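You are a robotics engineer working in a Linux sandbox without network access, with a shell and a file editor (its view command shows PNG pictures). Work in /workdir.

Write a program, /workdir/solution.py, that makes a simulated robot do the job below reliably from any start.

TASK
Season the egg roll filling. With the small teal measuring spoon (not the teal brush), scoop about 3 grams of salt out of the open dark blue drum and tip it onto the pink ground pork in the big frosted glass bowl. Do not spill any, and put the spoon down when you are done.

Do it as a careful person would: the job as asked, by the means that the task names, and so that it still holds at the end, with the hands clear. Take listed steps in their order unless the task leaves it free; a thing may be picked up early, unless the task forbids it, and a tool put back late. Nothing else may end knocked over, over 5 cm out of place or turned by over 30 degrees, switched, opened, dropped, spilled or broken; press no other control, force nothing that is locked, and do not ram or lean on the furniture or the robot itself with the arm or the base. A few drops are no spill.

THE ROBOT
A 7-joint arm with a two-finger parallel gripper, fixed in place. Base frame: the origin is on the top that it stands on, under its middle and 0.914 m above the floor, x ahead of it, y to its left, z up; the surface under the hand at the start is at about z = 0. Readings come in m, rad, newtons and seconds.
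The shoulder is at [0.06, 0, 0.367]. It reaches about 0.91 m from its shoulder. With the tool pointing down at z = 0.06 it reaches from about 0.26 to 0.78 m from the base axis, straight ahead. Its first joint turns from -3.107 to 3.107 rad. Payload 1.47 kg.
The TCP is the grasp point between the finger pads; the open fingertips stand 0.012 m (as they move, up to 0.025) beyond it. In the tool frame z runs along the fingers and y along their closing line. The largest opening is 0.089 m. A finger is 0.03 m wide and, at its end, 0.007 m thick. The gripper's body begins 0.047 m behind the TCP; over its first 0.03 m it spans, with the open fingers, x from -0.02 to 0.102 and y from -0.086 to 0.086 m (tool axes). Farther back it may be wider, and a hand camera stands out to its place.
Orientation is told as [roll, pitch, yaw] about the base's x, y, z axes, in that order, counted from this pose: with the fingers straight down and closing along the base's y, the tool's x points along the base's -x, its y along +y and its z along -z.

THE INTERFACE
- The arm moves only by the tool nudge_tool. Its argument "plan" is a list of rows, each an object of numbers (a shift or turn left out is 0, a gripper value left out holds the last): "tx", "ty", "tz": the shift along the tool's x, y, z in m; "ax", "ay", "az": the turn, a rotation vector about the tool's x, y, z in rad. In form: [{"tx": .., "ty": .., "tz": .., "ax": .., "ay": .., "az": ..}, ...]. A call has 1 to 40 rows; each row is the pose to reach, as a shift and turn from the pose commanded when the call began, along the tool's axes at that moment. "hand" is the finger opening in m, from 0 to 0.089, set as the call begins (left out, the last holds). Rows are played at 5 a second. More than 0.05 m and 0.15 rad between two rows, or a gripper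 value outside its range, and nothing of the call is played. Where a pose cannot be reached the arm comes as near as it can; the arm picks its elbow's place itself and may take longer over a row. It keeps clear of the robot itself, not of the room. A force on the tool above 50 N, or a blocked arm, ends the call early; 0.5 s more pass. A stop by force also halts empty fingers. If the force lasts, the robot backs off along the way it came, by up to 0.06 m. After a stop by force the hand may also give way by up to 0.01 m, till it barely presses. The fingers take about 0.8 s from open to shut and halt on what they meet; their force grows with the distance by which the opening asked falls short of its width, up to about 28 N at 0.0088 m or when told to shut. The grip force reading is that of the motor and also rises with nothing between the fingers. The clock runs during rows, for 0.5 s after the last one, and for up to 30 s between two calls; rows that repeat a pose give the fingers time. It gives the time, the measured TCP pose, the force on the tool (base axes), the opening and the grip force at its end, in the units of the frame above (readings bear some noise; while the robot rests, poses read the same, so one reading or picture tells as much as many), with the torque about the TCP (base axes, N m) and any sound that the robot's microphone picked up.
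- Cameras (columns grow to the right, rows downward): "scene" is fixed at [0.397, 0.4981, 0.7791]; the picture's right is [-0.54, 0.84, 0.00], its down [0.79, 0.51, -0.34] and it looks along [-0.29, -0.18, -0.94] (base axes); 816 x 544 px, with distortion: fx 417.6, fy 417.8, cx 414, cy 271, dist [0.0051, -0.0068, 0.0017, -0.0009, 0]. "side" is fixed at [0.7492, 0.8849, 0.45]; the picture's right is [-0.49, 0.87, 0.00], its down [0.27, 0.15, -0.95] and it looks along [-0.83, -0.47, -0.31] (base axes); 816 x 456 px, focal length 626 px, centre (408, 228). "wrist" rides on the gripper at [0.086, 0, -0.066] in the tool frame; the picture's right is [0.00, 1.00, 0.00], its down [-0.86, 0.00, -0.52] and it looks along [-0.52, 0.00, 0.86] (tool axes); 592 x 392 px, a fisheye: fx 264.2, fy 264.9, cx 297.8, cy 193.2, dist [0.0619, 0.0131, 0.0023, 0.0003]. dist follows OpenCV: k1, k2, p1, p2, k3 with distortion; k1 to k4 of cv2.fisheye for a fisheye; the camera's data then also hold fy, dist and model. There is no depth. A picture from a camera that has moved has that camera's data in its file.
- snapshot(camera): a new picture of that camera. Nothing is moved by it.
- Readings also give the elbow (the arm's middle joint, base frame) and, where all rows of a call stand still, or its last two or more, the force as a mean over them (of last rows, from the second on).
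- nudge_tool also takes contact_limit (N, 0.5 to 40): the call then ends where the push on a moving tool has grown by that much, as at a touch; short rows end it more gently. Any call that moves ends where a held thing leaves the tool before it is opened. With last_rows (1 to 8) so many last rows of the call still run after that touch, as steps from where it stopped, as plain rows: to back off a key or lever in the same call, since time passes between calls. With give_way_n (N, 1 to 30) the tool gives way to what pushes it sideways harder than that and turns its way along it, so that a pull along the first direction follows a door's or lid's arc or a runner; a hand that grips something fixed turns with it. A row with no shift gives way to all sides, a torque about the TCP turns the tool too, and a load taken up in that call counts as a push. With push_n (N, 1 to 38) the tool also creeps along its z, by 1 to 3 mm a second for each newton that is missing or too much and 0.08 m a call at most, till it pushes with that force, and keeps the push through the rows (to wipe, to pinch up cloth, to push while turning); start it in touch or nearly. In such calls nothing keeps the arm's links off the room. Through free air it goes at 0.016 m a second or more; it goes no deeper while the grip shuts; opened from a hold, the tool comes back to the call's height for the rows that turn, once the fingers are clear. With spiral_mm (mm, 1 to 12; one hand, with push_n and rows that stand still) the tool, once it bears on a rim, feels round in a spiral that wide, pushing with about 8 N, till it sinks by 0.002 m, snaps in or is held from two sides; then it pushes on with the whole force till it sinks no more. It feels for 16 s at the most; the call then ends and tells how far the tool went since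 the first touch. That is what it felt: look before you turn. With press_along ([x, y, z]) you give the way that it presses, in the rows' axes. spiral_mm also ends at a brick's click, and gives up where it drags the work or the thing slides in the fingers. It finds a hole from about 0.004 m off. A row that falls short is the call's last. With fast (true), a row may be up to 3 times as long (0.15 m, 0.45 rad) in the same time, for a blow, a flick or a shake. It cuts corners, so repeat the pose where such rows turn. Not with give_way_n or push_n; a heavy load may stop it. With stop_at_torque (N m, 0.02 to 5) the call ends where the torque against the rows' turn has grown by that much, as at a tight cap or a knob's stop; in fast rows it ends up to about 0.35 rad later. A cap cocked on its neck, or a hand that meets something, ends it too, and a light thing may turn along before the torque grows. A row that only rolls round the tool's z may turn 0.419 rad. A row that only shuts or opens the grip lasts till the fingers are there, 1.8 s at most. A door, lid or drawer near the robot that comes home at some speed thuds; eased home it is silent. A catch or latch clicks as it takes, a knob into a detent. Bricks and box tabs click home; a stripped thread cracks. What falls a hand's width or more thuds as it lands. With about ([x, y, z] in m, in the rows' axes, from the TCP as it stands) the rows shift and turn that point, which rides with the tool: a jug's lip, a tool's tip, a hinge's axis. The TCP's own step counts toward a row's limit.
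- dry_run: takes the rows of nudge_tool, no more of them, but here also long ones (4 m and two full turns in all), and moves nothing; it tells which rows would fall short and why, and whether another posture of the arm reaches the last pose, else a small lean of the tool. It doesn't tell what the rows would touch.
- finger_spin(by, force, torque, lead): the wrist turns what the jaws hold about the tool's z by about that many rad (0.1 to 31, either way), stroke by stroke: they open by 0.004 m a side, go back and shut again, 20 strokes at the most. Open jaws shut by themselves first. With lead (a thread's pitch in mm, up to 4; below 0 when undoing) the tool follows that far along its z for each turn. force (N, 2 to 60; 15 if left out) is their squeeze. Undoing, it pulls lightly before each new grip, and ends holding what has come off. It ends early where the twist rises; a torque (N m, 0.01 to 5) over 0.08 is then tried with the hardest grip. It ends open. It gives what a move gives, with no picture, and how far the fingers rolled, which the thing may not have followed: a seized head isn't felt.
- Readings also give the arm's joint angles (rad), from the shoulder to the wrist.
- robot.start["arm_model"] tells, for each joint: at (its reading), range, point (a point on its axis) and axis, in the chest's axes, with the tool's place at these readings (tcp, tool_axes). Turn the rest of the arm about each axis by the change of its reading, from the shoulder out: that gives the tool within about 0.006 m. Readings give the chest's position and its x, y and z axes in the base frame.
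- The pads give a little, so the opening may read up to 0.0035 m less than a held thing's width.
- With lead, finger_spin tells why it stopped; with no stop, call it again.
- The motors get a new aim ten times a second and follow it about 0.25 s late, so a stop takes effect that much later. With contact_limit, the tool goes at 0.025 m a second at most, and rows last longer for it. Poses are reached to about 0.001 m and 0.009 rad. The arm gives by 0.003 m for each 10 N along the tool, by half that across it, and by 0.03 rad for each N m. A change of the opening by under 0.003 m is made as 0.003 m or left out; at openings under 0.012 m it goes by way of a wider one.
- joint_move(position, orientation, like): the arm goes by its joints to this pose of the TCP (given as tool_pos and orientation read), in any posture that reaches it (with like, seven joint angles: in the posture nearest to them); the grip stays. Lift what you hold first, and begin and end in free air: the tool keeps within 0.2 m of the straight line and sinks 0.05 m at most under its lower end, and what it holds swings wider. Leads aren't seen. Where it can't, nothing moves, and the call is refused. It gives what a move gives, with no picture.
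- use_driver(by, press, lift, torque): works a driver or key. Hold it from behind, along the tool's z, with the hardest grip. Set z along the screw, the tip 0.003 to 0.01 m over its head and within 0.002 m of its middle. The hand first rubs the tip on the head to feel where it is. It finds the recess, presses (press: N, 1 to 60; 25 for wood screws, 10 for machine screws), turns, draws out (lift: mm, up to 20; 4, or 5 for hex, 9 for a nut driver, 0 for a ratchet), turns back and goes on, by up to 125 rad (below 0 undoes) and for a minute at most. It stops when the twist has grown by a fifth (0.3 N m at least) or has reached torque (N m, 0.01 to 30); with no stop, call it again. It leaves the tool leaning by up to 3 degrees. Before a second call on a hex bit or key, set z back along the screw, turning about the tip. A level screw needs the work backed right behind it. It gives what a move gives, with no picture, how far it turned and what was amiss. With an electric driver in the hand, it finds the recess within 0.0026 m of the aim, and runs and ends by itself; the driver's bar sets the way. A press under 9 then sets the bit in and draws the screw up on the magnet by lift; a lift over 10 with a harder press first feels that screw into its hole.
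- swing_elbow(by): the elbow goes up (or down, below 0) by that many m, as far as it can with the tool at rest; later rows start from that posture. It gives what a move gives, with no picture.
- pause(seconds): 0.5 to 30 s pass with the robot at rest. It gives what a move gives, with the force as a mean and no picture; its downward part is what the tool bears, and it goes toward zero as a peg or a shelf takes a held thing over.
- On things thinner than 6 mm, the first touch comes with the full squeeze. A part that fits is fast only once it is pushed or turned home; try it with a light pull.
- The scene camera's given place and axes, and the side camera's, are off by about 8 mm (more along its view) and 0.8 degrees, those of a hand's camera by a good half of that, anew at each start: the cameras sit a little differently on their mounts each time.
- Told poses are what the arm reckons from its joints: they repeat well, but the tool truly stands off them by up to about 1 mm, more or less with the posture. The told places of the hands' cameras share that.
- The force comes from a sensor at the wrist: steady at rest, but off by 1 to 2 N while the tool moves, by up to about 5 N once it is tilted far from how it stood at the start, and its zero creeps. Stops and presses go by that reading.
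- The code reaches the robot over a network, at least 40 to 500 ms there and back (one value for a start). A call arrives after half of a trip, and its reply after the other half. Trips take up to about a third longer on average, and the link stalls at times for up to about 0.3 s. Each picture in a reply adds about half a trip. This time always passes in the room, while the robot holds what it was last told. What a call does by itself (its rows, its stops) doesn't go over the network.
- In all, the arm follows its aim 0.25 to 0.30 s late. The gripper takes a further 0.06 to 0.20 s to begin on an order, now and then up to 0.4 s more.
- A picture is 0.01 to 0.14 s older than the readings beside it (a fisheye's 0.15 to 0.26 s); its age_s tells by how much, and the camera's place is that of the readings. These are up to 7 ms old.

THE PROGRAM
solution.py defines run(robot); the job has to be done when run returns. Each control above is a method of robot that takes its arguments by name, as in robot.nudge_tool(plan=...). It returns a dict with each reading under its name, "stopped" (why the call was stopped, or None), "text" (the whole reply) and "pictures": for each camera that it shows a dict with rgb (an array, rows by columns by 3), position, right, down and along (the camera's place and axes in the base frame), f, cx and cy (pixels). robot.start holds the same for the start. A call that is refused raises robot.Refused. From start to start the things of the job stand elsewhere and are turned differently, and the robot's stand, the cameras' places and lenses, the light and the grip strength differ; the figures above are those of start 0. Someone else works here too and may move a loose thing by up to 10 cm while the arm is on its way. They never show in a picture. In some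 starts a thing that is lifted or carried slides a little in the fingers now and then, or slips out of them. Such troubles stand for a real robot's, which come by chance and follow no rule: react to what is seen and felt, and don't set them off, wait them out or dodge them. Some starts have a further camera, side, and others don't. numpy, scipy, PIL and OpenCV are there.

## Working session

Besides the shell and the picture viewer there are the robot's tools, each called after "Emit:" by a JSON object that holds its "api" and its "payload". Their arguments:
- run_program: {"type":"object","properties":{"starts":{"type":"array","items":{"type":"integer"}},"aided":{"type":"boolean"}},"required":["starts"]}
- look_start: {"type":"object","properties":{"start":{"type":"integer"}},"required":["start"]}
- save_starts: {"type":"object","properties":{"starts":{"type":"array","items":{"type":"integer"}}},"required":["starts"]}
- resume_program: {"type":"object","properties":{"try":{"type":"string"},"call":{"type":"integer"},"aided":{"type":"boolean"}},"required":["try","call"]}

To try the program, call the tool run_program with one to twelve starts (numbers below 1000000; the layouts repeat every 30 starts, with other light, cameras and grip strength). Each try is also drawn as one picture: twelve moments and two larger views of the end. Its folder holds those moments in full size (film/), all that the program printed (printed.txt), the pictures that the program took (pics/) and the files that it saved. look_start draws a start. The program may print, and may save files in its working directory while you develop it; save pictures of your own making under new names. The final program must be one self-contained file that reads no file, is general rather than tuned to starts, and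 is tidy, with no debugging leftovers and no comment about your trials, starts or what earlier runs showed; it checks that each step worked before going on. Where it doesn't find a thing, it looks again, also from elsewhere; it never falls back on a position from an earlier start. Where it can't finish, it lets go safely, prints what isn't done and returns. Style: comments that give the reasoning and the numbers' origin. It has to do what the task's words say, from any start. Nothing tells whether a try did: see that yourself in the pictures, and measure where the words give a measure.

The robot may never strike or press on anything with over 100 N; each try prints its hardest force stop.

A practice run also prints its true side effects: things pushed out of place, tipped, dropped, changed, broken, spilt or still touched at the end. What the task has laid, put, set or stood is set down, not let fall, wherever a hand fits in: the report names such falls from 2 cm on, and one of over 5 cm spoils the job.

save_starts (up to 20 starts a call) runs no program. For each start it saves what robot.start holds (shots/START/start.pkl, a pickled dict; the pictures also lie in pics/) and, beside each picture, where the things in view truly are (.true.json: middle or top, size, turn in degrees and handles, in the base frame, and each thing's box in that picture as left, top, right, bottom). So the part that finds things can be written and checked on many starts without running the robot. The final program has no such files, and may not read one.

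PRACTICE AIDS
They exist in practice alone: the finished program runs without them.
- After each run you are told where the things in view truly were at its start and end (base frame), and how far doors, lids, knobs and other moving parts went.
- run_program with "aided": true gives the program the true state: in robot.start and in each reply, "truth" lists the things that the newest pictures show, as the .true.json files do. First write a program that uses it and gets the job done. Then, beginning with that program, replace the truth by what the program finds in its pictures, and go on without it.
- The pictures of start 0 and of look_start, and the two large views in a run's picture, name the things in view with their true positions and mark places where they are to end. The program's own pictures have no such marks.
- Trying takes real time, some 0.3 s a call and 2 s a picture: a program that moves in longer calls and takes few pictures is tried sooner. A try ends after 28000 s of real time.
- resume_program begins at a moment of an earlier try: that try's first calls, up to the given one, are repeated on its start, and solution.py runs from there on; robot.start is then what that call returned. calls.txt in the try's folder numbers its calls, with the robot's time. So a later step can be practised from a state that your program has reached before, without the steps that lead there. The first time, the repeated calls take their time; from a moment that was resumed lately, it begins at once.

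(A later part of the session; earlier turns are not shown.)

View /workdir/v/c.png

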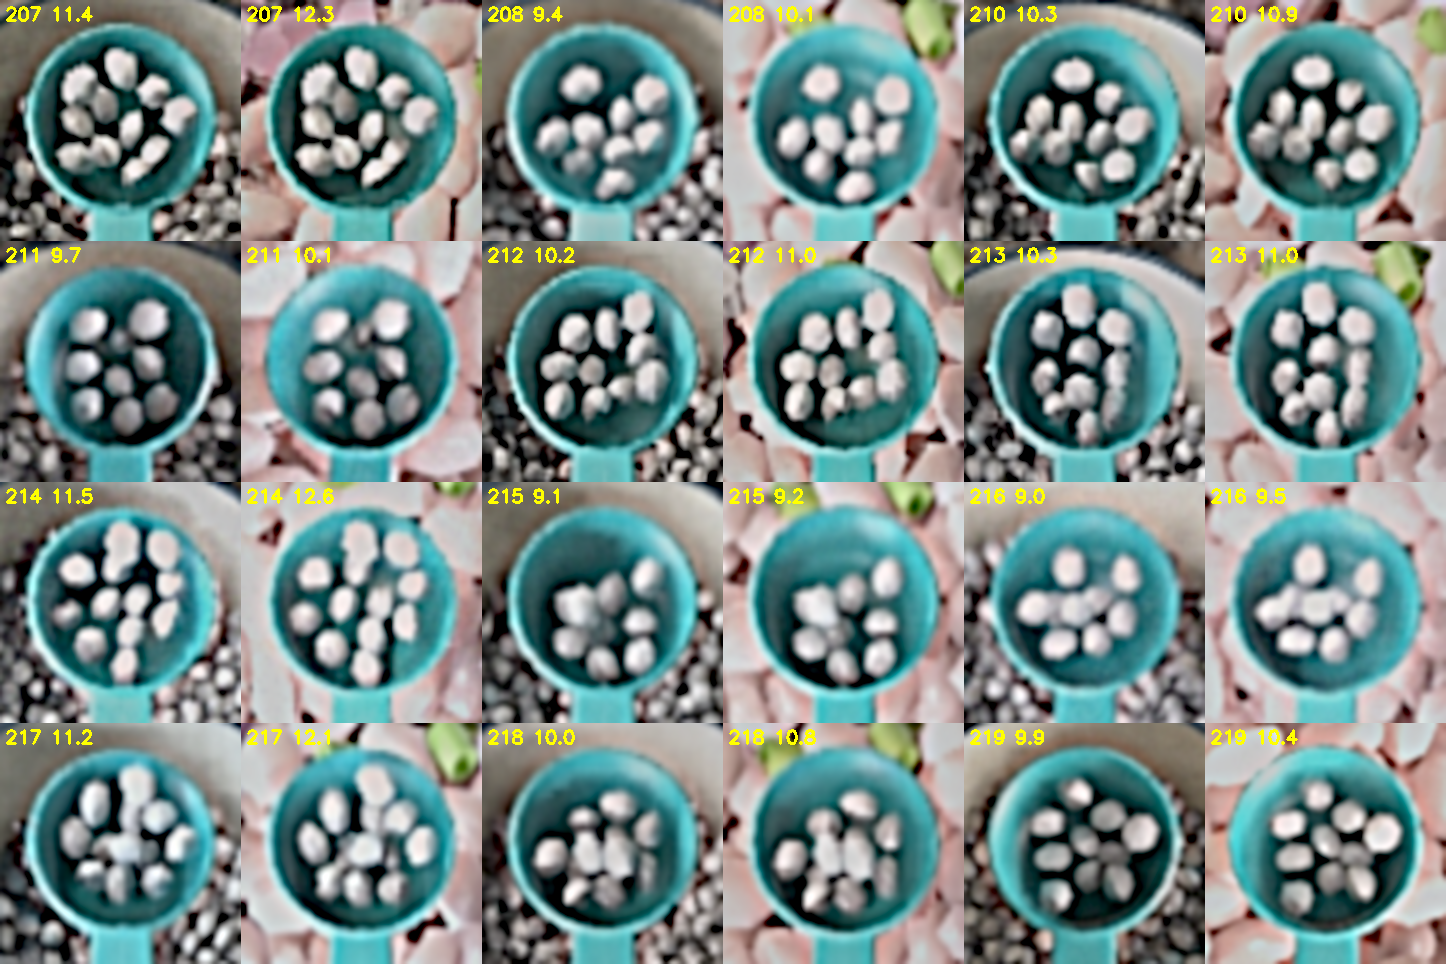

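View /workdir/v/a.png

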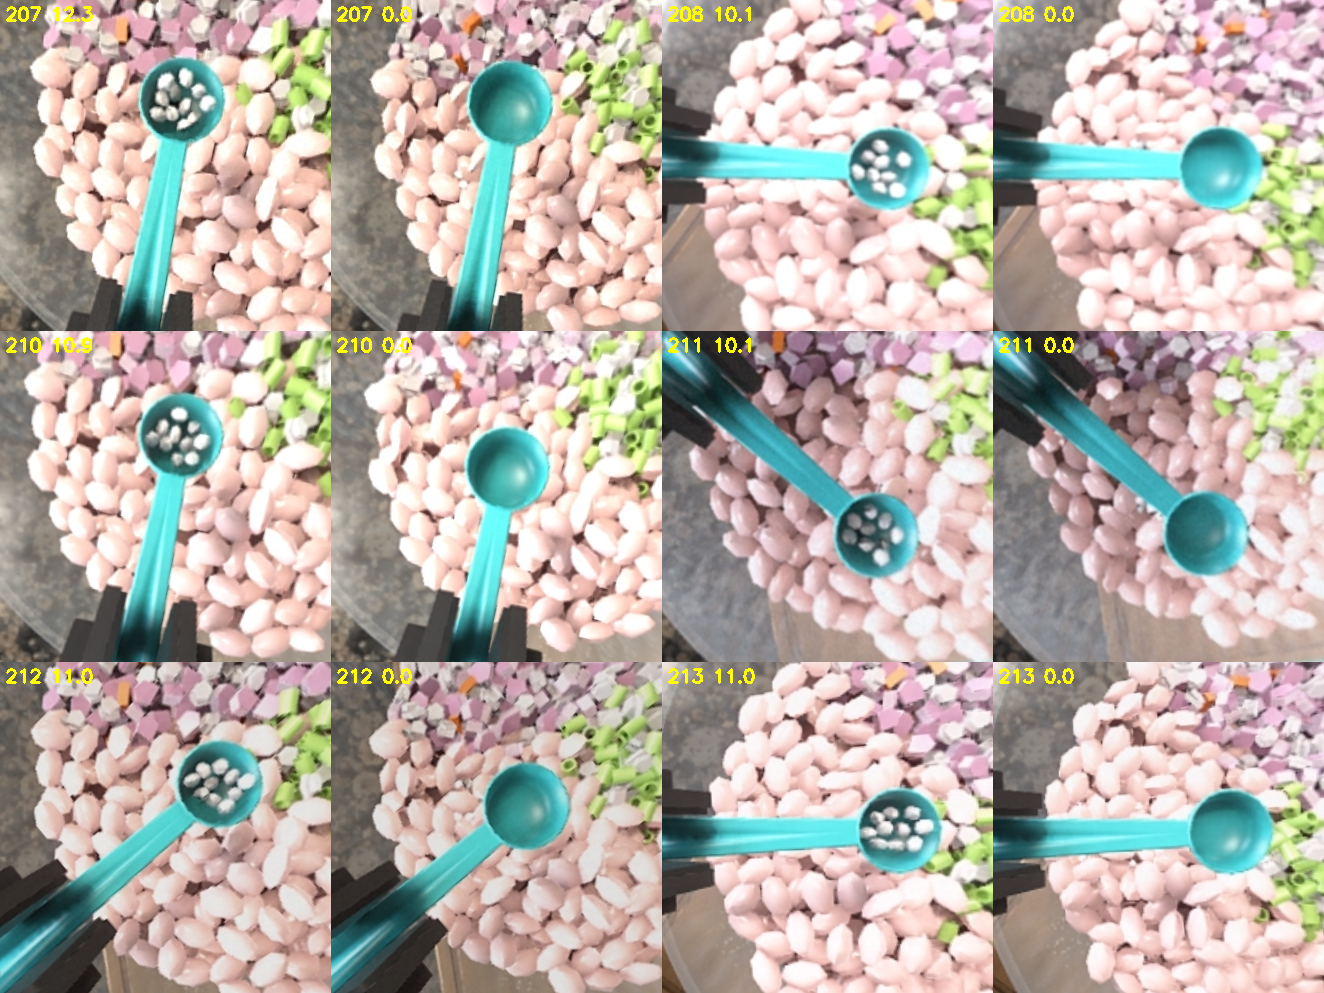

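View /workdir/v/b.png

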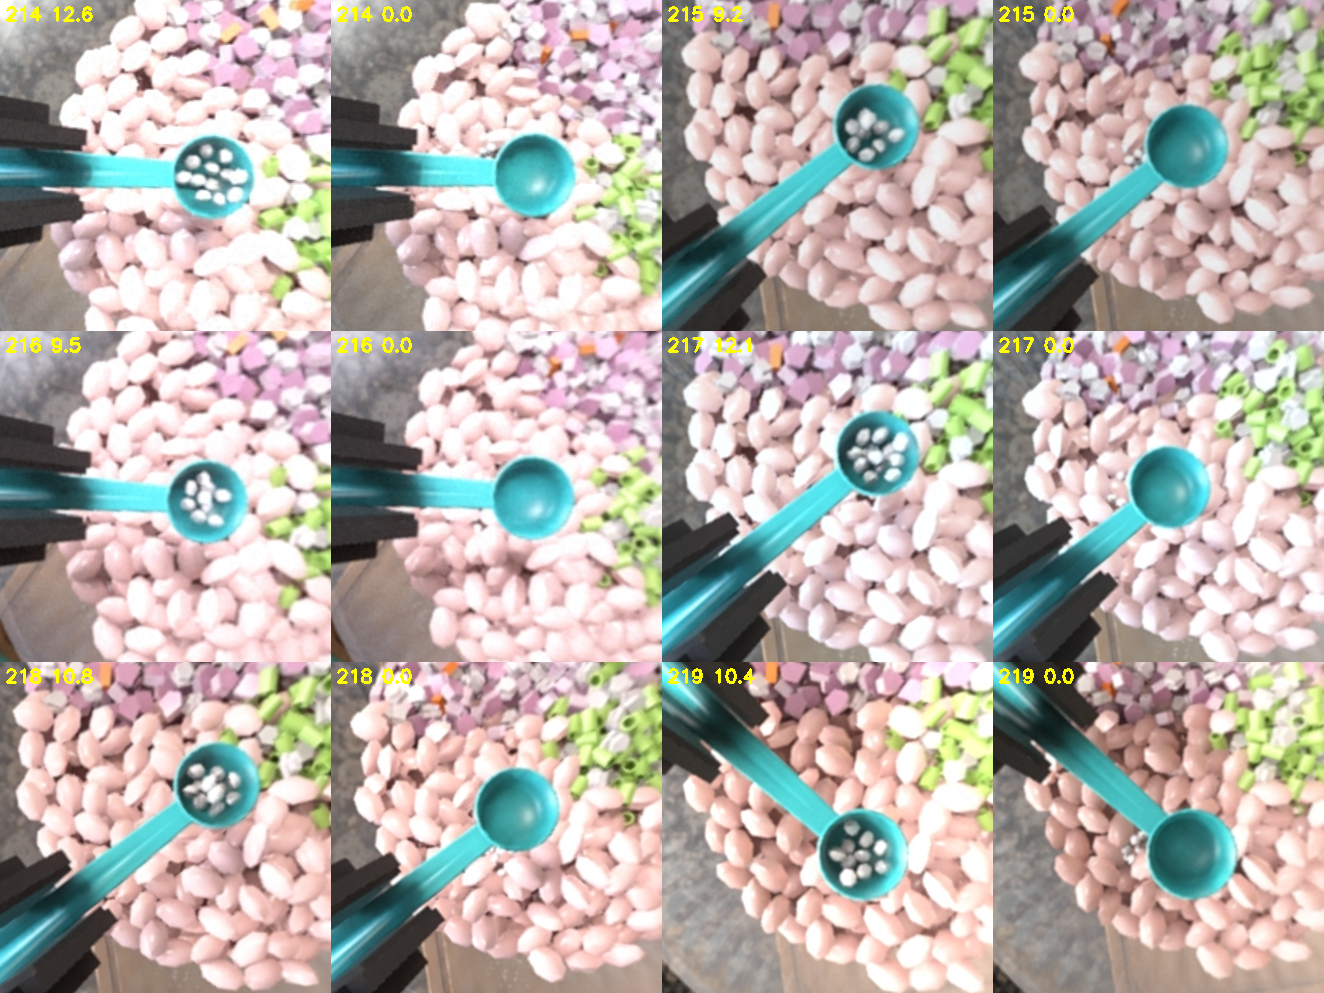

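Emit:
{"api": "run_program", "payload": {"starts": [220,221,222,223,224,225,226,227,228,229,230,239], "aided": false}}

```text
start 220: the program ran to its end; ended at 261 s after 114 calls; force stops 0; side effects: none; picture: runs/061_start220/film.png
truly, at the start (base frame, m): teal measuring spoon middle [0.054, 0.474, 0.003], turned 34.0 degrees; salt drum middle [0.26, 0.46, 0.064], turned 0.0 degrees; frosted glass bowl middle [0.02, 0.676, 0.078], turned 0.0 degrees; egg roll middle [0.372, 0.27, 0.018], turned 96.0 degrees; egg roll middle [0.327, 0.27, 0.018], turned 93.0 degrees; egg roll middle [0.282, 0.27, 0.018], turned 90.0 degrees; steel tray middle [0.33, 0.27, 0.009], turned 0.0 degrees; egg roll middle [0.237, 0.27, 0.018], turned 87.0 degrees; egg middle [0.502, 0.527, 0.025], turned -11.0 degrees; egg middle [0.561, 0.529, 0.025], turned -43.0 degrees; kitchen scale middle [0.67, 0.3, 0.009], turned 0.0 degrees; egg roll wrapper middle [0.043, 0.255, 0.004], its own corners [[-0.04, 0.158, 0.004], [0.137, 0.17, 0.004], [0.126, 0.348, 0.004], [-0.052, 0.336, 0.004]], 100% lying open; egg roll wrapper middle [0.044, 0.259, 0.002], its own corners [[-0.043, 0.165, 0.002], [0.135, 0.171, 0.001], [0.13, 0.349, 0.002], [-0.048, 0.343, 0.002]], 100% lying open; egg roll wrapper middle [0.041, 0.26, 0.005], its own corners [[-0.057, 0.177, 0.003], [0.12, 0.161, 0.005], [0.136, 0.339, 0.005], [-0.041, 0.355, 0.004]], 100% lying open; egg roll wrapper middle [0.041, 0.257, 0.001], its own corners [[-0.051, 0.168, 0.001], [0.128, 0.164, 0.001], [0.132, 0.343, 0.001], [-0.047, 0.346, 0.001]], 100% lying open; egg roll wrapper middle [0.038, 0.258, 0.003], its own corners [[-0.056, 0.172, 0.002], [0.121, 0.162, 0.002], [0.132, 0.34, 0.003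], [-0.046, 0.35, 0.002]], 100% lying open
truly, at the end (base frame, m): teal measuring spoon middle [0.002, 0.444, 0.003], turned -21.0 degrees; salt drum middle [0.26, 0.46, 0.064], turned 0.0 degrees; frosted glass bowl middle [0.02, 0.676, 0.078], turned 0.0 degrees; teal pastry brush middle [-0.112, 0.391, 0.062], turned 109.0 degrees; brush cup middle [-0.105, 0.375, 0.038], turned 0.0 degrees; cornstarch lid middle [-0.245, 0.247, 0.148], turned 0.0 degrees; egg roll wrapper middle [0.041, 0.26, 0.005], its own corners [[-0.057, 0.177, 0.003], [0.12, 0.161, 0.005], [0.136, 0.339, 0.005], [-0.041, 0.355, 0.004]], 100% lying open; egg roll wrapper middle [0.043, 0.255, 0.004], its own corners [[-0.04, 0.158, 0.004], [0.137, 0.17, 0.004], [0.126, 0.348, 0.004], [-0.052, 0.336, 0.004]], 100% lying open; egg roll wrapper middle [0.038, 0.258, 0.003], its own corners [[-0.056, 0.172, 0.002], [0.121, 0.162, 0.002], [0.132, 0.34, 0.003], [-0.046, 0.35, 0.002]], 100% lying open; egg roll wrapper middle [0.044, 0.259, 0.002], its own corners [[-0.043, 0.165, 0.002], [0.135, 0.171, 0.001], [0.13, 0.349, 0.002], [-0.048, 0.343, 0.002]], 100% lying open
truly, parts that move: kitchen scale tare button slides from 0 (shut) to 2 (open) mm: -0 at the start, -0 to -0 on the way, -0 at the end
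About 3.1 g of salt are on the pork, and the spoon is put down.

start 221: the program ran to its end; ended at 445 s after 223 calls; force stops 0; side effects: none; picture: runs/061_start221/film.png
truly, at the start (base frame, m): teal measuring spoon middle [0.281, 0.281, 0.003], turned -62.0 degrees; salt drum middle [0.474, 0.177, 0.064], turned -45.0 degrees; frosted glass bowl middle [0.457, 0.499, 0.078], turned -45.0 degrees; egg roll middle [0.323, 0.059, 0.018], turned 42.0 degrees; egg roll middle [0.355, 0.027, 0.018], turned 45.0 degrees; egg roll middle [0.387, -0.005, 0.018], turned 48.0 degrees; steel tray middle [0.389, -0.007, 0.009], turned -45.0 degrees; egg roll middle [0.418, -0.037, 0.018], turned 51.0 degrees; egg roll wrapper middle [0.177, 0.19, 0.005], its own corners [[0.049, 0.201, 0.003], [0.163, 0.065, 0.005], [0.301, 0.179, 0.005], [0.186, 0.315, 0.004]], 100% lying open; egg roll wrapper middle [0.175, 0.185, 0.004], its own corners [[0.049, 0.176, 0.004], [0.182, 0.059, 0.004], [0.3, 0.193, 0.004], [0.165, 0.31, 0.004]], 100% lying open; egg roll wrapper middle [0.179, 0.187, 0.002], its own corners [[0.051, 0.182, 0.002], [0.181, 0.061, 0.001], [0.304, 0.191, 0.002], [0.173, 0.312, 0.002]], 100% lying open; egg roll wrapper middle [0.174, 0.19, 0.003], its own corners [[0.046, 0.197, 0.002], [0.165, 0.064, 0.002], [0.298, 0.183, 0.003], [0.179, 0.316, 0.002]], 100% lying open; egg roll wrapper middle [0.175, 0.188, 0.001], its own corners [[0.047, 0.19, 0.001], [0.171, 0.061, 0.001], [0.3, 0.185, 0.001], [0.176, 0.313, 0.001]], 100% lying open; teal pastry brush middle [0.163, 0.391, 0.062], turned 64.0 degrees
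truly, at the end (base frame, m): teal measuring spoon middle [0.432, 0.291, 0.003], turned 177.0 degrees; salt drum middle [0.474, 0.177, 0.064], turned -45.0 degrees; frosted glass bowl middle [0.457, 0.499, 0.078], turned -45.0 degrees; teal pastry brush middle [0.163, 0.391, 0.062], turned 64.0 degrees; egg roll middle [0.323, 0.059, 0.018], turned 42.0 degrees; egg roll wrapper middle [0.177, 0.19, 0.005], its own corners [[0.049, 0.201, 0.003], [0.163, 0.065, 0.005], [0.301, 0.179, 0.005], [0.186, 0.315, 0.004]], 100% lying open
Mishap: the spoon slipped out of the fingers.
Mishap: the spoon slipped out of the fingers.
About 3.2 g of salt are on the pork, and the spoon is put down.

start 222: the program ran to its end; ended at 3522 s after 1534 calls; force stops 0; side effects: measuring spoon tipped; picture: runs/061_start222/film.png
truly, at the start (base frame, m): teal measuring spoon middle [0.381, 0.333, 0.003], turned -39.0 degrees; salt drum middle [0.474, 0.177, 0.064], turned -45.0 degrees; frosted glass bowl middle [0.457, 0.499, 0.078], turned -45.0 degrees; cornstarch lid middle [-0.034, 0.383, 0.148], turned -45.0 degrees; cornstarch canister middle [-0.034, 0.383, 0.076], turned -45.0 degrees; teal pastry brush middle [0.162, 0.391, 0.062], turned 64.0 degrees; brush cup middle [0.155, 0.375, 0.038], turned -45.0 degrees; oyster sauce bottle middle [-0.16, 0.513, 0.147], turned 67.0 degrees; big fluted bowl middle [0.116, 0.607, 0.054], turned -45.0 degrees; egg roll wrapper middle [0.177, 0.19, 0.005], its own corners [[0.049, 0.201, 0.003], [0.163, 0.065, 0.005], [0.301, 0.179, 0.005], [0.186, 0.315, 0.004]], 100% lying open; egg roll wrapper middle [0.174, 0.19, 0.003], its own corners [[0.046, 0.197, 0.002], [0.165, 0.064, 0.002], [0.298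, 0.183, 0.003], [0.179, 0.316, 0.002]], 100% lying open; egg roll wrapper middle [0.175, 0.185, 0.004], its own corners [[0.048, 0.176, 0.004], [0.182, 0.059, 0.004], [0.3, 0.193, 0.004], [0.165, 0.31, 0.004]], 100% lying open; egg roll wrapper middle [0.179, 0.187, 0.002], its own corners [[0.051, 0.182, 0.002], [0.181, 0.061, 0.001], [0.303, 0.191, 0.002], [0.173, 0.312, 0.002]], 100% lying open; carrot piece middle [0.31, 0.573, 0.023], turned -25.0 degrees; garlic powder lid middle [0.265, 0.675, 0.008], turned -45.0 degrees; onion piece middle [0.386, 0.559, 0.022], turned -15.0 degrees
truly, at the end (base frame, m): teal measuring spoon middle [0.41, 0.306, 0.007], turned -69.0 degrees; salt drum middle [0.474, 0.177, 0.064], turned -45.0 degrees; frosted glass bowl middle [0.457, 0.499, 0.078], turned -45.0 degrees; teal pastry brush middle [0.162, 0.391, 0.062], turned 64.0 degrees; brush cup middle [0.155, 0.375, 0.038], turned -45.0 degrees
truly, parts that move: gas can cover turns from 0 (shut) to 100 (open) degrees: -0 at the start, -0 to -0 on the way, -0 at the end
Mishap: the spoon slipped out of the fingers.
Mishap: could not get hold of the spoon.
Mishap: could not get hold of the spoon.
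Mishap: could not get hold of the spoon.
Mishap: could not get hold of the spoon.
Mishap: could not get hold of the spoon.
Mishap: could not get hold of the spoon.
Not done: no salt has been put on the pork.

start 223: the program ran to its end; ended at 487 s after 210 calls; force stops 0; side effects: none; picture: runs/061_start223/film.png
truly, at the start (base frame, m): teal measuring spoon middle [0.293, 0.392, 0.003], turned 121.0 degrees; salt drum middle [0.474, 0.177, 0.064], turned -45.0 degrees; frosted glass bowl middle [0.457, 0.499, 0.078], turned -45.0 degrees; cornstarch lid middle [-0.034, 0.383, 0.148], turned -45.0 degrees; teal pastry brush middle [0.162, 0.391, 0.062], turned 64.0 degrees; brush cup middle [0.155, 0.375, 0.038], turned -45.0 degrees; cornstarch canister middle [-0.034, 0.383, 0.076], turned -45.0 degrees; egg roll wrapper middle [0.177, 0.19, 0.005], its own corners [[0.049, 0.201, 0.003], [0.163, 0.065, 0.005], [0.301, 0.179, 0.005], [0.186, 0.315, 0.004]], 100% lying open; egg roll wrapper middle [0.174, 0.19, 0.003], its own corners [[0.046, 0.197, 0.002], [0.165, 0.064, 0.002], [0.298, 0.183, 0.003], [0.179, 0.316, 0.002]], 100% lying open; egg roll wrapper middle [0.175, 0.185, 0.004], its own corners [[0.048, 0.176, 0.004], [0.182, 0.059, 0.004], [0.3, 0.193, 0.004], [0.165, 0.31, 0.004]], 100% lying open; egg roll wrapper middle [0.179, 0.187, 0.002], its own corners [[0.051, 0.182, 0.002], [0.181, 0.061, 0.001], [0.303, 0.191, 0.002], [0.173, 0.312, 0.002]], 100% lying open; oyster sauce cap middle [-0.16, 0.513, 0.29], turned 67.0 degrees; big fluted bowl middle [0.116, 0.607, 0.054], turned -45.0 degrees; carrot piece middle [0.281, 0.563, 0.02], turned 55.0 degrees; carrot piece middle [0.31, 0.573, 0.023], turned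 -25.0 degrees; oyster sauce bottle middle [-0.16, 0.513, 0.147], turned 67.0 degrees
truly, at the end (base frame, m): teal measuring spoon middle [0.401, 0.281, 0.003], turned 177.0 degrees; salt drum middle [0.474, 0.177, 0.064], turned -45.0 degrees; frosted glass bowl middle [0.457, 0.499, 0.078], turned -45.0 degrees; teal pastry brush middle [0.162, 0.391, 0.062], turned 64.0 degrees; brush cup middle [0.155, 0.375, 0.038], turned -45.0 degrees
truly, parts that move: gas can cover turns from 0 (shut) to 100 (open) degrees: -0 at the start, -0 to -0 on the way, -0 at the end
About 2.9 g of salt are on the pork, and the spoon is put down.

start 224: the program ran to its end; ended at 252 s after 119 calls; force stops 0; side effects: none; picture: runs/061_start224/film.png
truly, at the start (base frame, m): teal measuring spoon middle [0.688, -0.136, 0.003], turned 137.0 degrees; salt drum middle [0.863, -0.212, 0.064], turned -45.0 degrees; frosted glass bowl middle [0.846, 0.11, 0.078], turned -45.0 degrees; cornstarch lid middle [0.355, -0.006, 0.148], turned -45.0 degrees; cornstarch canister middle [0.355, -0.006, 0.076], turned -45.0 degrees; egg roll wrapper middle [0.566, -0.199, 0.005], its own corners [[0.438, -0.188, 0.003], [0.552, -0.324, 0.005], [0.69, -0.21, 0.005], [0.575, -0.074, 0.004]], 100% lying open; egg roll wrapper middle [0.564, -0.204, 0.004], its own corners [[0.437, -0.213, 0.004], [0.571, -0.33, 0.004], [0.689, -0.196, 0.004], [0.554, -0.079, 0.004]], 100% lying open; egg roll wrapper middle [0.563, -0.199, 0.003], its own corners [[0.435, -0.192, 0.002], [0.554, -0.325, 0.002], [0.687, -0.206, 0.003], [0.568, -0.073, 0.002]], 100% lying open; oyster sauce cap middle [0.229, 0.124, 0.29], turned 67.0 degrees; egg roll wrapper middle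 [0.564, -0.201, 0.001], its own corners [[0.436, -0.199, 0.001], [0.56, -0.328, 0.001], [0.689, -0.204, 0.001], [0.565, -0.076, 0.001]], 100% lying open; egg roll wrapper middle [0.568, -0.202, 0.002], its own corners [[0.44, -0.207, 0.002], [0.57, -0.328, 0.001], [0.692, -0.198, 0.002], [0.562, -0.077, 0.002]], 100% lying open; teal pastry brush middle [0.551, 0.002, 0.062], turned 64.0 degrees; brush cup middle [0.544, -0.014, 0.038], turned -45.0 degrees
truly, at the end (base frame, m): teal measuring spoon middle [0.823, -0.111, 0.003], turned -178.0 degrees; salt drum middle [0.863, -0.212, 0.064], turned -45.0 degrees; frosted glass bowl middle [0.846, 0.11, 0.078], turned -45.0 degrees; teal pastry brush middle [0.551, 0.002, 0.062], turned 64.0 degrees
truly, parts that move: spoon drawer slides from 0 (shut) to 360 (open) mm: 0 at the start, 0 to 0 on the way, 0 at the end
About 2.7 g of salt are on the pork, and the spoon is put down.

start 225: the program ran to its end; ended at 301 s after 131 calls; force stops 0; side effects: none; picture: runs/061_start225/film.png
truly, at the start (base frame, m): teal measuring spoon middle [0.128, 0.515, 0.003], turned 172.0 degrees; salt drum middle [0.26, 0.46, 0.064], turned 0.0 degrees; frosted glass bowl middle [0.02, 0.676, 0.078], turned 0.0 degrees; egg roll middle [0.372, 0.27, 0.018], turned 96.0 degrees; egg roll middle [0.327, 0.27, 0.018], turned 93.0 degrees; steel tray middle [0.33, 0.27, 0.009], turned 0.0 degrees; egg roll middle [0.282, 0.27, 0.018], turned 90.0 degrees; egg roll middle [0.237, 0.27, 0.018], turned 87.0 degrees; egg middle [0.502, 0.527, 0.025], turned -11.0 degrees; kitchen scale middle [0.67, 0.3, 0.009], turned 0.0 degrees; egg middle [0.561, 0.529, 0.025], turned -43.0 degrees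; kitchen scale tare button middle [0.725, 0.214, 0.019], slid to -0.0 (shut 0.0, open 0.002); white plate middle [0.535, 0.568, 0.012], turned 0.0 degrees
truly, at the end (base frame, m): teal measuring spoon middle [0.138, 0.516, 0.003], turned -132.0 degrees; salt drum middle [0.26, 0.46, 0.064], turned 0.0 degrees; frosted glass bowl middle [0.02, 0.676, 0.078], turned 0.0 degrees; teal pastry brush middle [-0.112, 0.391, 0.062], turned 109.0 degrees; brush cup middle [-0.105, 0.375, 0.038], turned 0.0 degrees; egg roll middle [0.237, 0.27, 0.018], turned 87.0 degrees; egg roll wrapper middle [0.041, 0.26, 0.005], its own corners [[-0.057, 0.177, 0.003], [0.12, 0.161, 0.005], [0.136, 0.339, 0.005], [-0.041, 0.355, 0.004]], 100% lying open; egg roll wrapper middle [0.043, 0.255, 0.004], its own corners [[-0.04, 0.158, 0.004], [0.137, 0.17, 0.004], [0.126, 0.348, 0.004], [-0.052, 0.336, 0.004]], 100% lying open; egg roll wrapper middle [0.044, 0.259, 0.002], its own corners [[-0.043, 0.165, 0.002], [0.135, 0.171, 0.001], [0.13, 0.349, 0.002], [-0.048, 0.343, 0.002]], 100% lying open; egg roll wrapper middle [0.038, 0.258, 0.003], its own corners [[-0.056, 0.172, 0.002], [0.121, 0.162, 0.002], [0.132, 0.34, 0.003], [-0.046, 0.35, 0.002]], 100% lying open; egg roll wrapper middle [0.041, 0.257, 0.001], its own corners [[-0.051, 0.168, 0.001], [0.128, 0.164, 0.001], [0.132, 0.343, 0.001], [-0.047, 0.346, 0.001]], 100% lying open
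truly, parts that move: kitchen scale tare button slides from 0 (shut) to 2 (open) mm: -0 at the start, -0 to -0 on the way, -0 at the end
About 2.7 g of salt are on the pork, and the spoon is put down.

start 226: the program ran to its end; ended at 289 s after 136 calls; force stops 0; side effects: none; picture: runs/061_start226/film.png
truly, at the start (base frame, m): teal measuring spoon middle [0.033, 0.457, 0.003], turned 89.0 degrees; salt drum middle [0.26, 0.46, 0.064], turned 0.0 degrees; frosted glass bowl middle [0.02, 0.676, 0.078], turned 0.0 degrees; egg roll middle [0.372, 0.27, 0.018], turned 96.0 degrees; egg roll middle [0.327, 0.27, 0.018], turned 93.0 degrees; steel tray middle [0.33, 0.27, 0.009], turned 0.0 degrees; egg roll middle [0.282, 0.27, 0.018], turned 90.0 degrees; egg roll middle [0.237, 0.27, 0.018], turned 87.0 degrees; egg middle [0.502, 0.527, 0.025], turned -11.0 degrees; kitchen scale middle [0.67, 0.3, 0.009], turned 0.0 degrees; egg middle [0.561, 0.529, 0.025], turned -43.0 degrees; white plate middle [0.535, 0.568, 0.012], turned 0.0 degrees; kitchen scale tare button middle [0.725, 0.214, 0.019], slid to -0.0 (shut 0.0, open 0.002)
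truly, at the end (base frame, m): teal measuring spoon middle [0.093, 0.505, 0.003], turned -121.0 degrees; salt drum middle [0.26, 0.46, 0.064], turned 0.0 degrees; frosted glass bowl middle [0.02, 0.676, 0.078], turned 0.0 degrees; teal pastry brush middle [-0.112, 0.391, 0.062], turned 109.0 degrees
truly, parts that move: kitchen scale tare button slides from 0 (shut) to 2 (open) mm: -0 at the start, -0 to -0 on the way, -0 at the end
About 3.0 g of salt are on the pork, and the spoon is put down.

start 227: the program ran to its end; ended at 322 s after 146 calls; force stops 0; side effects: none; picture: runs/061_start227/film.png
truly, at the start (base frame, m): teal measuring spoon middle [0.336, 0.306, 0.003], turned 74.0 degrees; salt drum middle [0.474, 0.177, 0.064], turned -45.0 degrees; frosted glass bowl middle [0.457, 0.499, 0.078], turned -45.0 degrees; oyster sauce cap middle [-0.16, 0.513, 0.29], turned 67.0 degrees; cornstarch lid middle [-0.034, 0.383, 0.148], turned -45.0 degrees; big fluted bowl middle [0.116, 0.607, 0.054], turned -45.0 degrees; teal pastry brush middle [0.163, 0.391, 0.062], turned 64.0 degrees; cornstarch canister middle [-0.034, 0.383, 0.076], turned -45.0 degrees; oyster sauce bottle middle [-0.16, 0.513, 0.147], turned 67.0 degrees; brush cup middle [0.156, 0.375, 0.038], turned -45.0 degrees; carrot piece middle [0.31, 0.572, 0.023], turned -25.0 degrees; garlic powder lid middle [0.265, 0.675, 0.008], turned -45.0 degrees; onion piece middle [0.386, 0.559, 0.022], turned -15.0 degrees; frying pan middle [-0.148, 0.875, 0.115], turned 88.0 degrees
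truly, at the end (base frame, m): teal measuring spoon middle [0.406, 0.282, 0.003], turned 178.0 degrees; salt drum middle [0.474, 0.177, 0.064], turned -45.0 degrees; frosted glass bowl middle [0.457, 0.499, 0.078], turned -45.0 degrees; teal pastry brush middle [0.163, 0.391, 0.062], turned 64.0 degrees; brush cup middle [0.156, 0.375, 0.038], turned -45.0 degrees
truly, parts that move: gas can cover turns from 0 (shut) to 100 (open) degrees: -0 at the start, -0 to -0 on the way, -0 at the end
About 2.7 g of salt are on the pork, and the spoon is put down.

start 228: the program ran to its end; ended at 346 s after 140 calls; force stops 0; side effects: none; picture: runs/061_start228/film.png
truly, at the start (base frame, m): teal measuring spoon middle [0.298, 0.339, 0.003], turned -62.0 degrees; salt drum middle [0.474, 0.177, 0.064], turned -45.0 degrees; frosted glass bowl middle [0.457, 0.499, 0.078], turned -45.0 degrees; egg roll middle [0.355, 0.027, 0.018], turned 45.0 degrees; egg roll middle [0.387, -0.005, 0.018], turned 48.0 degrees; egg roll middle [0.323, 0.059, 0.018], turned 42.0 degrees; egg roll middle [0.419, -0.036, 0.018], turned 51.0 degrees; steel tray middle [0.389, -0.007, 0.009], turned -45.0 degrees; egg middle [0.692, 0.054, 0.025], turned -56.0 degrees; egg roll wrapper middle [0.177, 0.19, 0.005], its own corners [[0.049, 0.201, 0.003], [0.163, 0.065, 0.005], [0.301, 0.179, 0.005], [0.186, 0.315, 0.004]], 100% lying open; egg roll wrapper middle [0.179, 0.187, 0.002], its own corners [[0.051, 0.182, 0.002], [0.181, 0.061, 0.001], [0.303, 0.191, 0.002], [0.173, 0.312, 0.002]], 100% lying open; egg roll wrapper middle [0.175, 0.185, 0.004], its own corners [[0.048, 0.176, 0.004], [0.182, 0.059, 0.004], [0.3, 0.193, 0.004], [0.165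, 0.31, 0.004]], 100% lying open; egg middle [0.735, 0.013, 0.025], turned -88.0 degrees; egg roll wrapper middle [0.174, 0.19, 0.003], its own corners [[0.046, 0.197, 0.002], [0.165, 0.064, 0.002], [0.298, 0.183, 0.003], [0.179, 0.316, 0.002]], 100% lying open; egg roll wrapper middle [0.175, 0.188, 0.001], its own corners [[0.047, 0.19, 0.001], [0.171, 0.061, 0.001], [0.3, 0.185, 0.001], [0.176, 0.313, 0.001]], 100% lying open; white plate middle [0.745, 0.059, 0.012], turned -45.0 degrees
truly, at the end (base frame, m): teal measuring spoon middle [0.332, 0.277, 0.003], turned -94.0 degrees; salt drum middle [0.474, 0.177, 0.064], turned -45.0 degrees; frosted glass bowl middle [0.457, 0.499, 0.078], turned -45.0 degrees; teal pastry brush middle [0.162, 0.391, 0.062], turned 64.0 degrees; egg roll middle [0.323, 0.059, 0.018], turned 42.0 degrees; egg roll wrapper middle [0.177, 0.19, 0.005], its own corners [[0.049, 0.201, 0.003], [0.163, 0.065, 0.005], [0.301, 0.179, 0.005], [0.186, 0.315, 0.004]], 100% lying open; egg roll wrapper middle [0.175, 0.185, 0.004], its own corners [[0.048, 0.176, 0.004], [0.182, 0.059, 0.004], [0.3, 0.193, 0.004], [0.165, 0.31, 0.004]], 100% lying open; egg roll wrapper middle [0.179, 0.187, 0.002], its own corners [[0.051, 0.182, 0.002], [0.181, 0.061, 0.001], [0.303, 0.191, 0.002], [0.173, 0.312, 0.002]], 100% lying open; egg roll wrapper middle [0.174, 0.19, 0.003], its own corners [[0.046, 0.197, 0.002], [0.165, 0.064, 0.002], [0.298, 0.183, 0.003], [0.179, 0.316, 0.002]], 100% lying open; brush cup middle [0.155, 0.375, 0.038], turned -45.0 degrees; egg roll middle [0.355, 0.027, 0.018], turned 45.0 degrees
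Mishap: the spoon slipped out of the fingers.
About 3.0 g of salt are on the pork, and the spoon is put down.

start 229: the program ran to its end; ended at 280 s after 118 calls; force stops 0; side effects: none; picture: runs/061_start229/film.png
truly, at the start (base frame, m): teal measuring spoon middle [0.056, 0.424, 0.003], turned 88.0 degrees; salt drum middle [0.26, 0.46, 0.064], turned 0.0 degrees; frosted glass bowl middle [0.02, 0.676, 0.078], turned 0.0 degrees; egg roll middle [0.237, 0.27, 0.018], turned 87.0 degrees; egg roll middle [0.282, 0.27, 0.018], turned 90.0 degrees; egg roll middle [0.327, 0.27, 0.018], turned 93.0 degrees; egg roll middle [0.372, 0.27, 0.018], turned 96.0 degrees; steel tray middle [0.33, 0.27, 0.009], turned 0.0 degrees; egg middle [0.502, 0.527, 0.025], turned -11.0 degrees; egg roll wrapper middle [0.041, 0.26, 0.005], its own corners [[-0.057, 0.177, 0.003], [0.12, 0.161, 0.005], [0.136, 0.339, 0.005], [-0.041, 0.355, 0.004]], 100% lying open; egg roll wrapper middle [0.044, 0.259, 0.002], its own corners [[-0.043, 0.165, 0.002], [0.135, 0.171, 0.001], [0.13, 0.349, 0.002], [-0.048, 0.343, 0.002]], 100% lying open; egg roll wrapper middle [0.043, 0.255, 0.004], its own corners [[-0.04, 0.158, 0.004], [0.137, 0.17, 0.004], [0.126, 0.348, 0.004], [-0.052, 0.336, 0.004]], 100% lying open; egg roll wrapper middle [0.038, 0.258, 0.003], its own corners [[-0.056, 0.172, 0.002], [0.121, 0.162, 0.002], [0.132, 0.34, 0.003], [-0.046, 0.35, 0.002]], 100% lying open; egg roll wrapper middle [0.041, 0.257, 0.001], its own corners [[-0.051, 0.168, 0.001], [0.128, 0.164, 0.001], [0.132, 0.343, 0.001], [-0.047, 0.346, 0.001]], 100% lying open; egg middle [0.561, 0.529, 0.025], turned -43.0 degrees
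truly, at the end (base frame, m): teal measuring spoon middle [-0.021, 0.493, 0.003], turned -51.0 degrees; salt drum middle [0.26, 0.46, 0.064], turned 0.0 degrees; frosted glass bowl middle [0.02, 0.676, 0.078], turned 0.0 degrees; teal pastry brush middle [-0.112, 0.391, 0.062], turned 109.0 degrees; cornstarch lid middle [-0.245, 0.247, 0.148], turned 0.0 degrees; brush cup middle [-0.105, 0.375, 0.038], turned 0.0 degrees; egg roll wrapper middle [0.041, 0.26, 0.005], its own corners [[-0.057, 0.177, 0.003], [0.12, 0.161, 0.005], [0.136, 0.339, 0.005], [-0.041, 0.355, 0.004]], 100% lying open; oyster sauce cap middle [-0.426, 0.25, 0.29], turned 112.0 degrees; cornstarch canister middle [-0.245, 0.247, 0.076], turned 0.0 degrees; egg roll wrapper middle [0.038, 0.258, 0.003], its own corners [[-0.056, 0.172, 0.002], [0.121, 0.162, 0.002], [0.132, 0.34, 0.003], [-0.046, 0.35, 0.002]], 100% lying open; egg roll wrapper middle [0.043, 0.255, 0.004], its own corners [[-0.04, 0.158, 0.004], [0.137, 0.17, 0.004], [0.126, 0.348, 0.004], [-0.052, 0.336, 0.004]], 100% lying open; egg roll wrapper middle [0.044, 0.259, 0.002], its own corners [[-0.043, 0.165, 0.002], [0.135, 0.171, 0.001], [0.13, 0.349, 0.002], [-0.048, 0.343, 0.002]], 100% lying open; egg roll wrapper middle [0.041, 0.257, 0.001], its own corners [[-0.051, 0.168, 0.001], [0.128, 0.164, 0.001], [0.132, 0.343, 0.001], [-0.047, 0.346, 0.001]], 100% lying open; carrot piece middle [-0.149, 0.597, 0.02], turned 100.0 degrees
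About 2.9 g of salt are on the pork, and the spoon is put down.

start 230: the program ran to its end; ended at 277 s after 105 calls; force stops 0; side effects: none; picture: runs/061_start230/film.png
truly, at the start (base frame, m): teal measuring spoon middle [0.35, 0.352, 0.003], turned 160.0 degrees; salt drum middle [0.474, 0.177, 0.064], turned -45.0 degrees; frosted glass bowl middle [0.457, 0.499, 0.078], turned -45.0 degrees; egg roll middle [0.419, -0.036, 0.018], turned 51.0 degrees; egg roll middle [0.387, -0.005, 0.018], turned 48.0 degrees; steel tray middle [0.389, -0.007, 0.009], turned -45.0 degrees; egg roll middle [0.355, 0.027, 0.018], turned 45.0 degrees; egg roll middle [0.323, 0.059, 0.018], turned 42.0 degrees; egg middle [0.692, 0.054, 0.025], turned -56.0 degrees; kitchen scale middle [0.651, -0.226, 0.009], turned -45.0 degrees; egg middle [0.735, 0.013, 0.025], turned -88.0 degrees; white plate middle [0.745, 0.059, 0.012], turned -45.0 degrees; kitchen scale tare button middle [0.629, -0.326, 0.019], slid to -0.0 (shut 0.0, open 0.002)
truly, at the end (base frame, m): teal measuring spoon middle [0.33, 0.281, 0.003], turned -93.0 degrees; salt drum middle [0.474, 0.177, 0.064], turned -45.0 degrees; frosted glass bowl middle [0.457, 0.499, 0.078], turned -45.0 degrees; teal pastry brush middle [0.162, 0.391, 0.062], turned 64.0 degrees; egg roll middle [0.323, 0.059, 0.018], turned 42.0 degrees; egg roll wrapper middle [0.177, 0.19, 0.005], its own corners [[0.049, 0.201, 0.003], [0.163, 0.065, 0.005], [0.301, 0.179, 0.005], [0.186, 0.315, 0.004]], 100% lying open; brush cup middle [0.155, 0.375, 0.038], turned -45.0 degrees; egg roll wrapper middle [0.175, 0.185, 0.004], its own corners [[0.048, 0.176, 0.004], [0.182, 0.059, 0.004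], [0.3, 0.193, 0.004], [0.165, 0.31, 0.004]], 100% lying open; egg roll wrapper middle [0.179, 0.187, 0.002], its own corners [[0.051, 0.182, 0.002], [0.181, 0.061, 0.001], [0.303, 0.191, 0.002], [0.173, 0.312, 0.002]], 100% lying open; egg roll wrapper middle [0.174, 0.19, 0.003], its own corners [[0.046, 0.197, 0.002], [0.165, 0.064, 0.002], [0.298, 0.183, 0.003], [0.179, 0.316, 0.002]], 100% lying open; egg roll middle [0.355, 0.027, 0.018], turned 45.0 degrees
truly, parts that move: kitchen scale tare button slides from 0 (shut) to 2 (open) mm: -0 at the start, -0 to -0 on the way, -0 at the end
About 2.7 g of salt are on the pork, and the spoon is put down.

start 239: the program ran to its end; ended at 2585 s after 914 calls; force stops 1, the hardest at 70 N; side effects: measuring spoon tipped; wrapper was pushed out of place; wrapper was pushed out of place; picture: runs/061_start239/film.png
truly, at the start (base frame, m): teal measuring spoon middle [0.079, 0.26, 0.003], turned -137.0 degrees; salt drum middle [0.509, 0.142, 0.064], turned -45.0 degrees; frosted glass bowl middle [0.492, 0.464, 0.078], turned -45.0 degrees; cornstarch lid middle [0.001, 0.348, 0.148], turned -45.0 degrees; teal pastry brush middle [0.198, 0.356, 0.062], turned 64.0 degrees; brush cup middle [0.191, 0.339, 0.038], turned -45.0 degrees; cornstarch canister middle [0.001, 0.348, 0.076], turned -45.0 degrees; oyster sauce cap middle [-0.125, 0.478, 0.29], turned 67.0 degrees; egg roll wrapper middle [0.212, 0.155, 0.005], its own corners [[0.085, 0.166, 0.003], [0.199, 0.029, 0.005], [0.336, 0.143, 0.005], [0.222, 0.28, 0.004]], 100% lying open; egg roll wrapper middle [0.209, 0.155, 0.003], its own corners [[0.081, 0.161, 0.002], [0.2, 0.029, 0.002], [0.334, 0.148, 0.003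], [0.214, 0.28, 0.002]], 100% lying open; egg roll wrapper middle [0.211, 0.15, 0.004], its own corners [[0.084, 0.14, 0.004], [0.217, 0.024, 0.004], [0.335, 0.158, 0.004], [0.201, 0.275, 0.004]], 100% lying open; egg roll wrapper middle [0.214, 0.152, 0.002], its own corners [[0.086, 0.147, 0.002], [0.216, 0.025, 0.001], [0.339, 0.155, 0.002], [0.209, 0.277, 0.002]], 100% lying open; big fluted bowl middle [0.151, 0.571, 0.054], turned -45.0 degrees; carrot piece middle [0.317, 0.528, 0.02], turned 55.0 degrees; carrot piece middle [0.345, 0.537, 0.023], turned -25.0 degrees; oyster sauce bottle middle [-0.125, 0.478, 0.147], turned 67.0 degrees
truly, at the end (base frame, m): teal measuring spoon middle [0.235, -0.206, 0.02], turned 26.0 degrees; salt drum middle [0.509, 0.142, 0.064], turned -45.0 degrees; frosted glass bowl middle [0.492, 0.464, 0.078], turned -45.0 degrees; egg roll middle [0.358, 0.023, 0.018], turned 42.0 degrees; egg roll middle [0.39, -0.008, 0.018], turned 45.0 degrees; egg roll middle [0.422, -0.04, 0.018], turned 48.0 degrees; egg roll middle [0.454, -0.072, 0.018], turned 51.0 degrees; steel tray middle [0.424, -0.042, 0.009], turned -45.0 degrees
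truly, parts that move: gas can cover turns from 0 (shut) to 100 (open) degrees: -0 at the start, -0 to -0 on the way, -0 at the end; gas stove knob turns from 0 (shut) to 165 (open) degrees: 0 at the start, 0 to 0 on the way, 0 at the end; kitchen scale tare button slides from 0 (shut) to 2 (open) mm: -0 at the start, -0 to -0 on the way, -0 at the end
Mishap: the spoon slipped out of the fingers.
Mishap: the hand can't get at the spoon.
Mishap: could not get hold of the spoon.
Mishap: the hand can't get at the spoon.
Mishap: the spoon slipped out of the fingers.
Mishap: the spoon isn't where it should be in the fingers.
Mishap: the hand can't get at the spoon.
Mishap: the hand can't get at the spoon.
Not done: no salt has been put on the pork.
```

```bash
cd /workdir; ls runs/061_start222/pics | wc -l; ls runs/061_start222 runs/061_start222/film
```

```text
562
runs/061_start222:
calls.txt
film
film.png
pics
printed.txt
solution.py

runs/061_start222/film:
00_0s.png
01_60s.png
02_177s.png
03_341s.png
04_532s.png
05_827s.png
06_1272s.png
07_1573s.png
08_1937s.png
09_2384s.png
10_2952s.png
11_3522s.png
```

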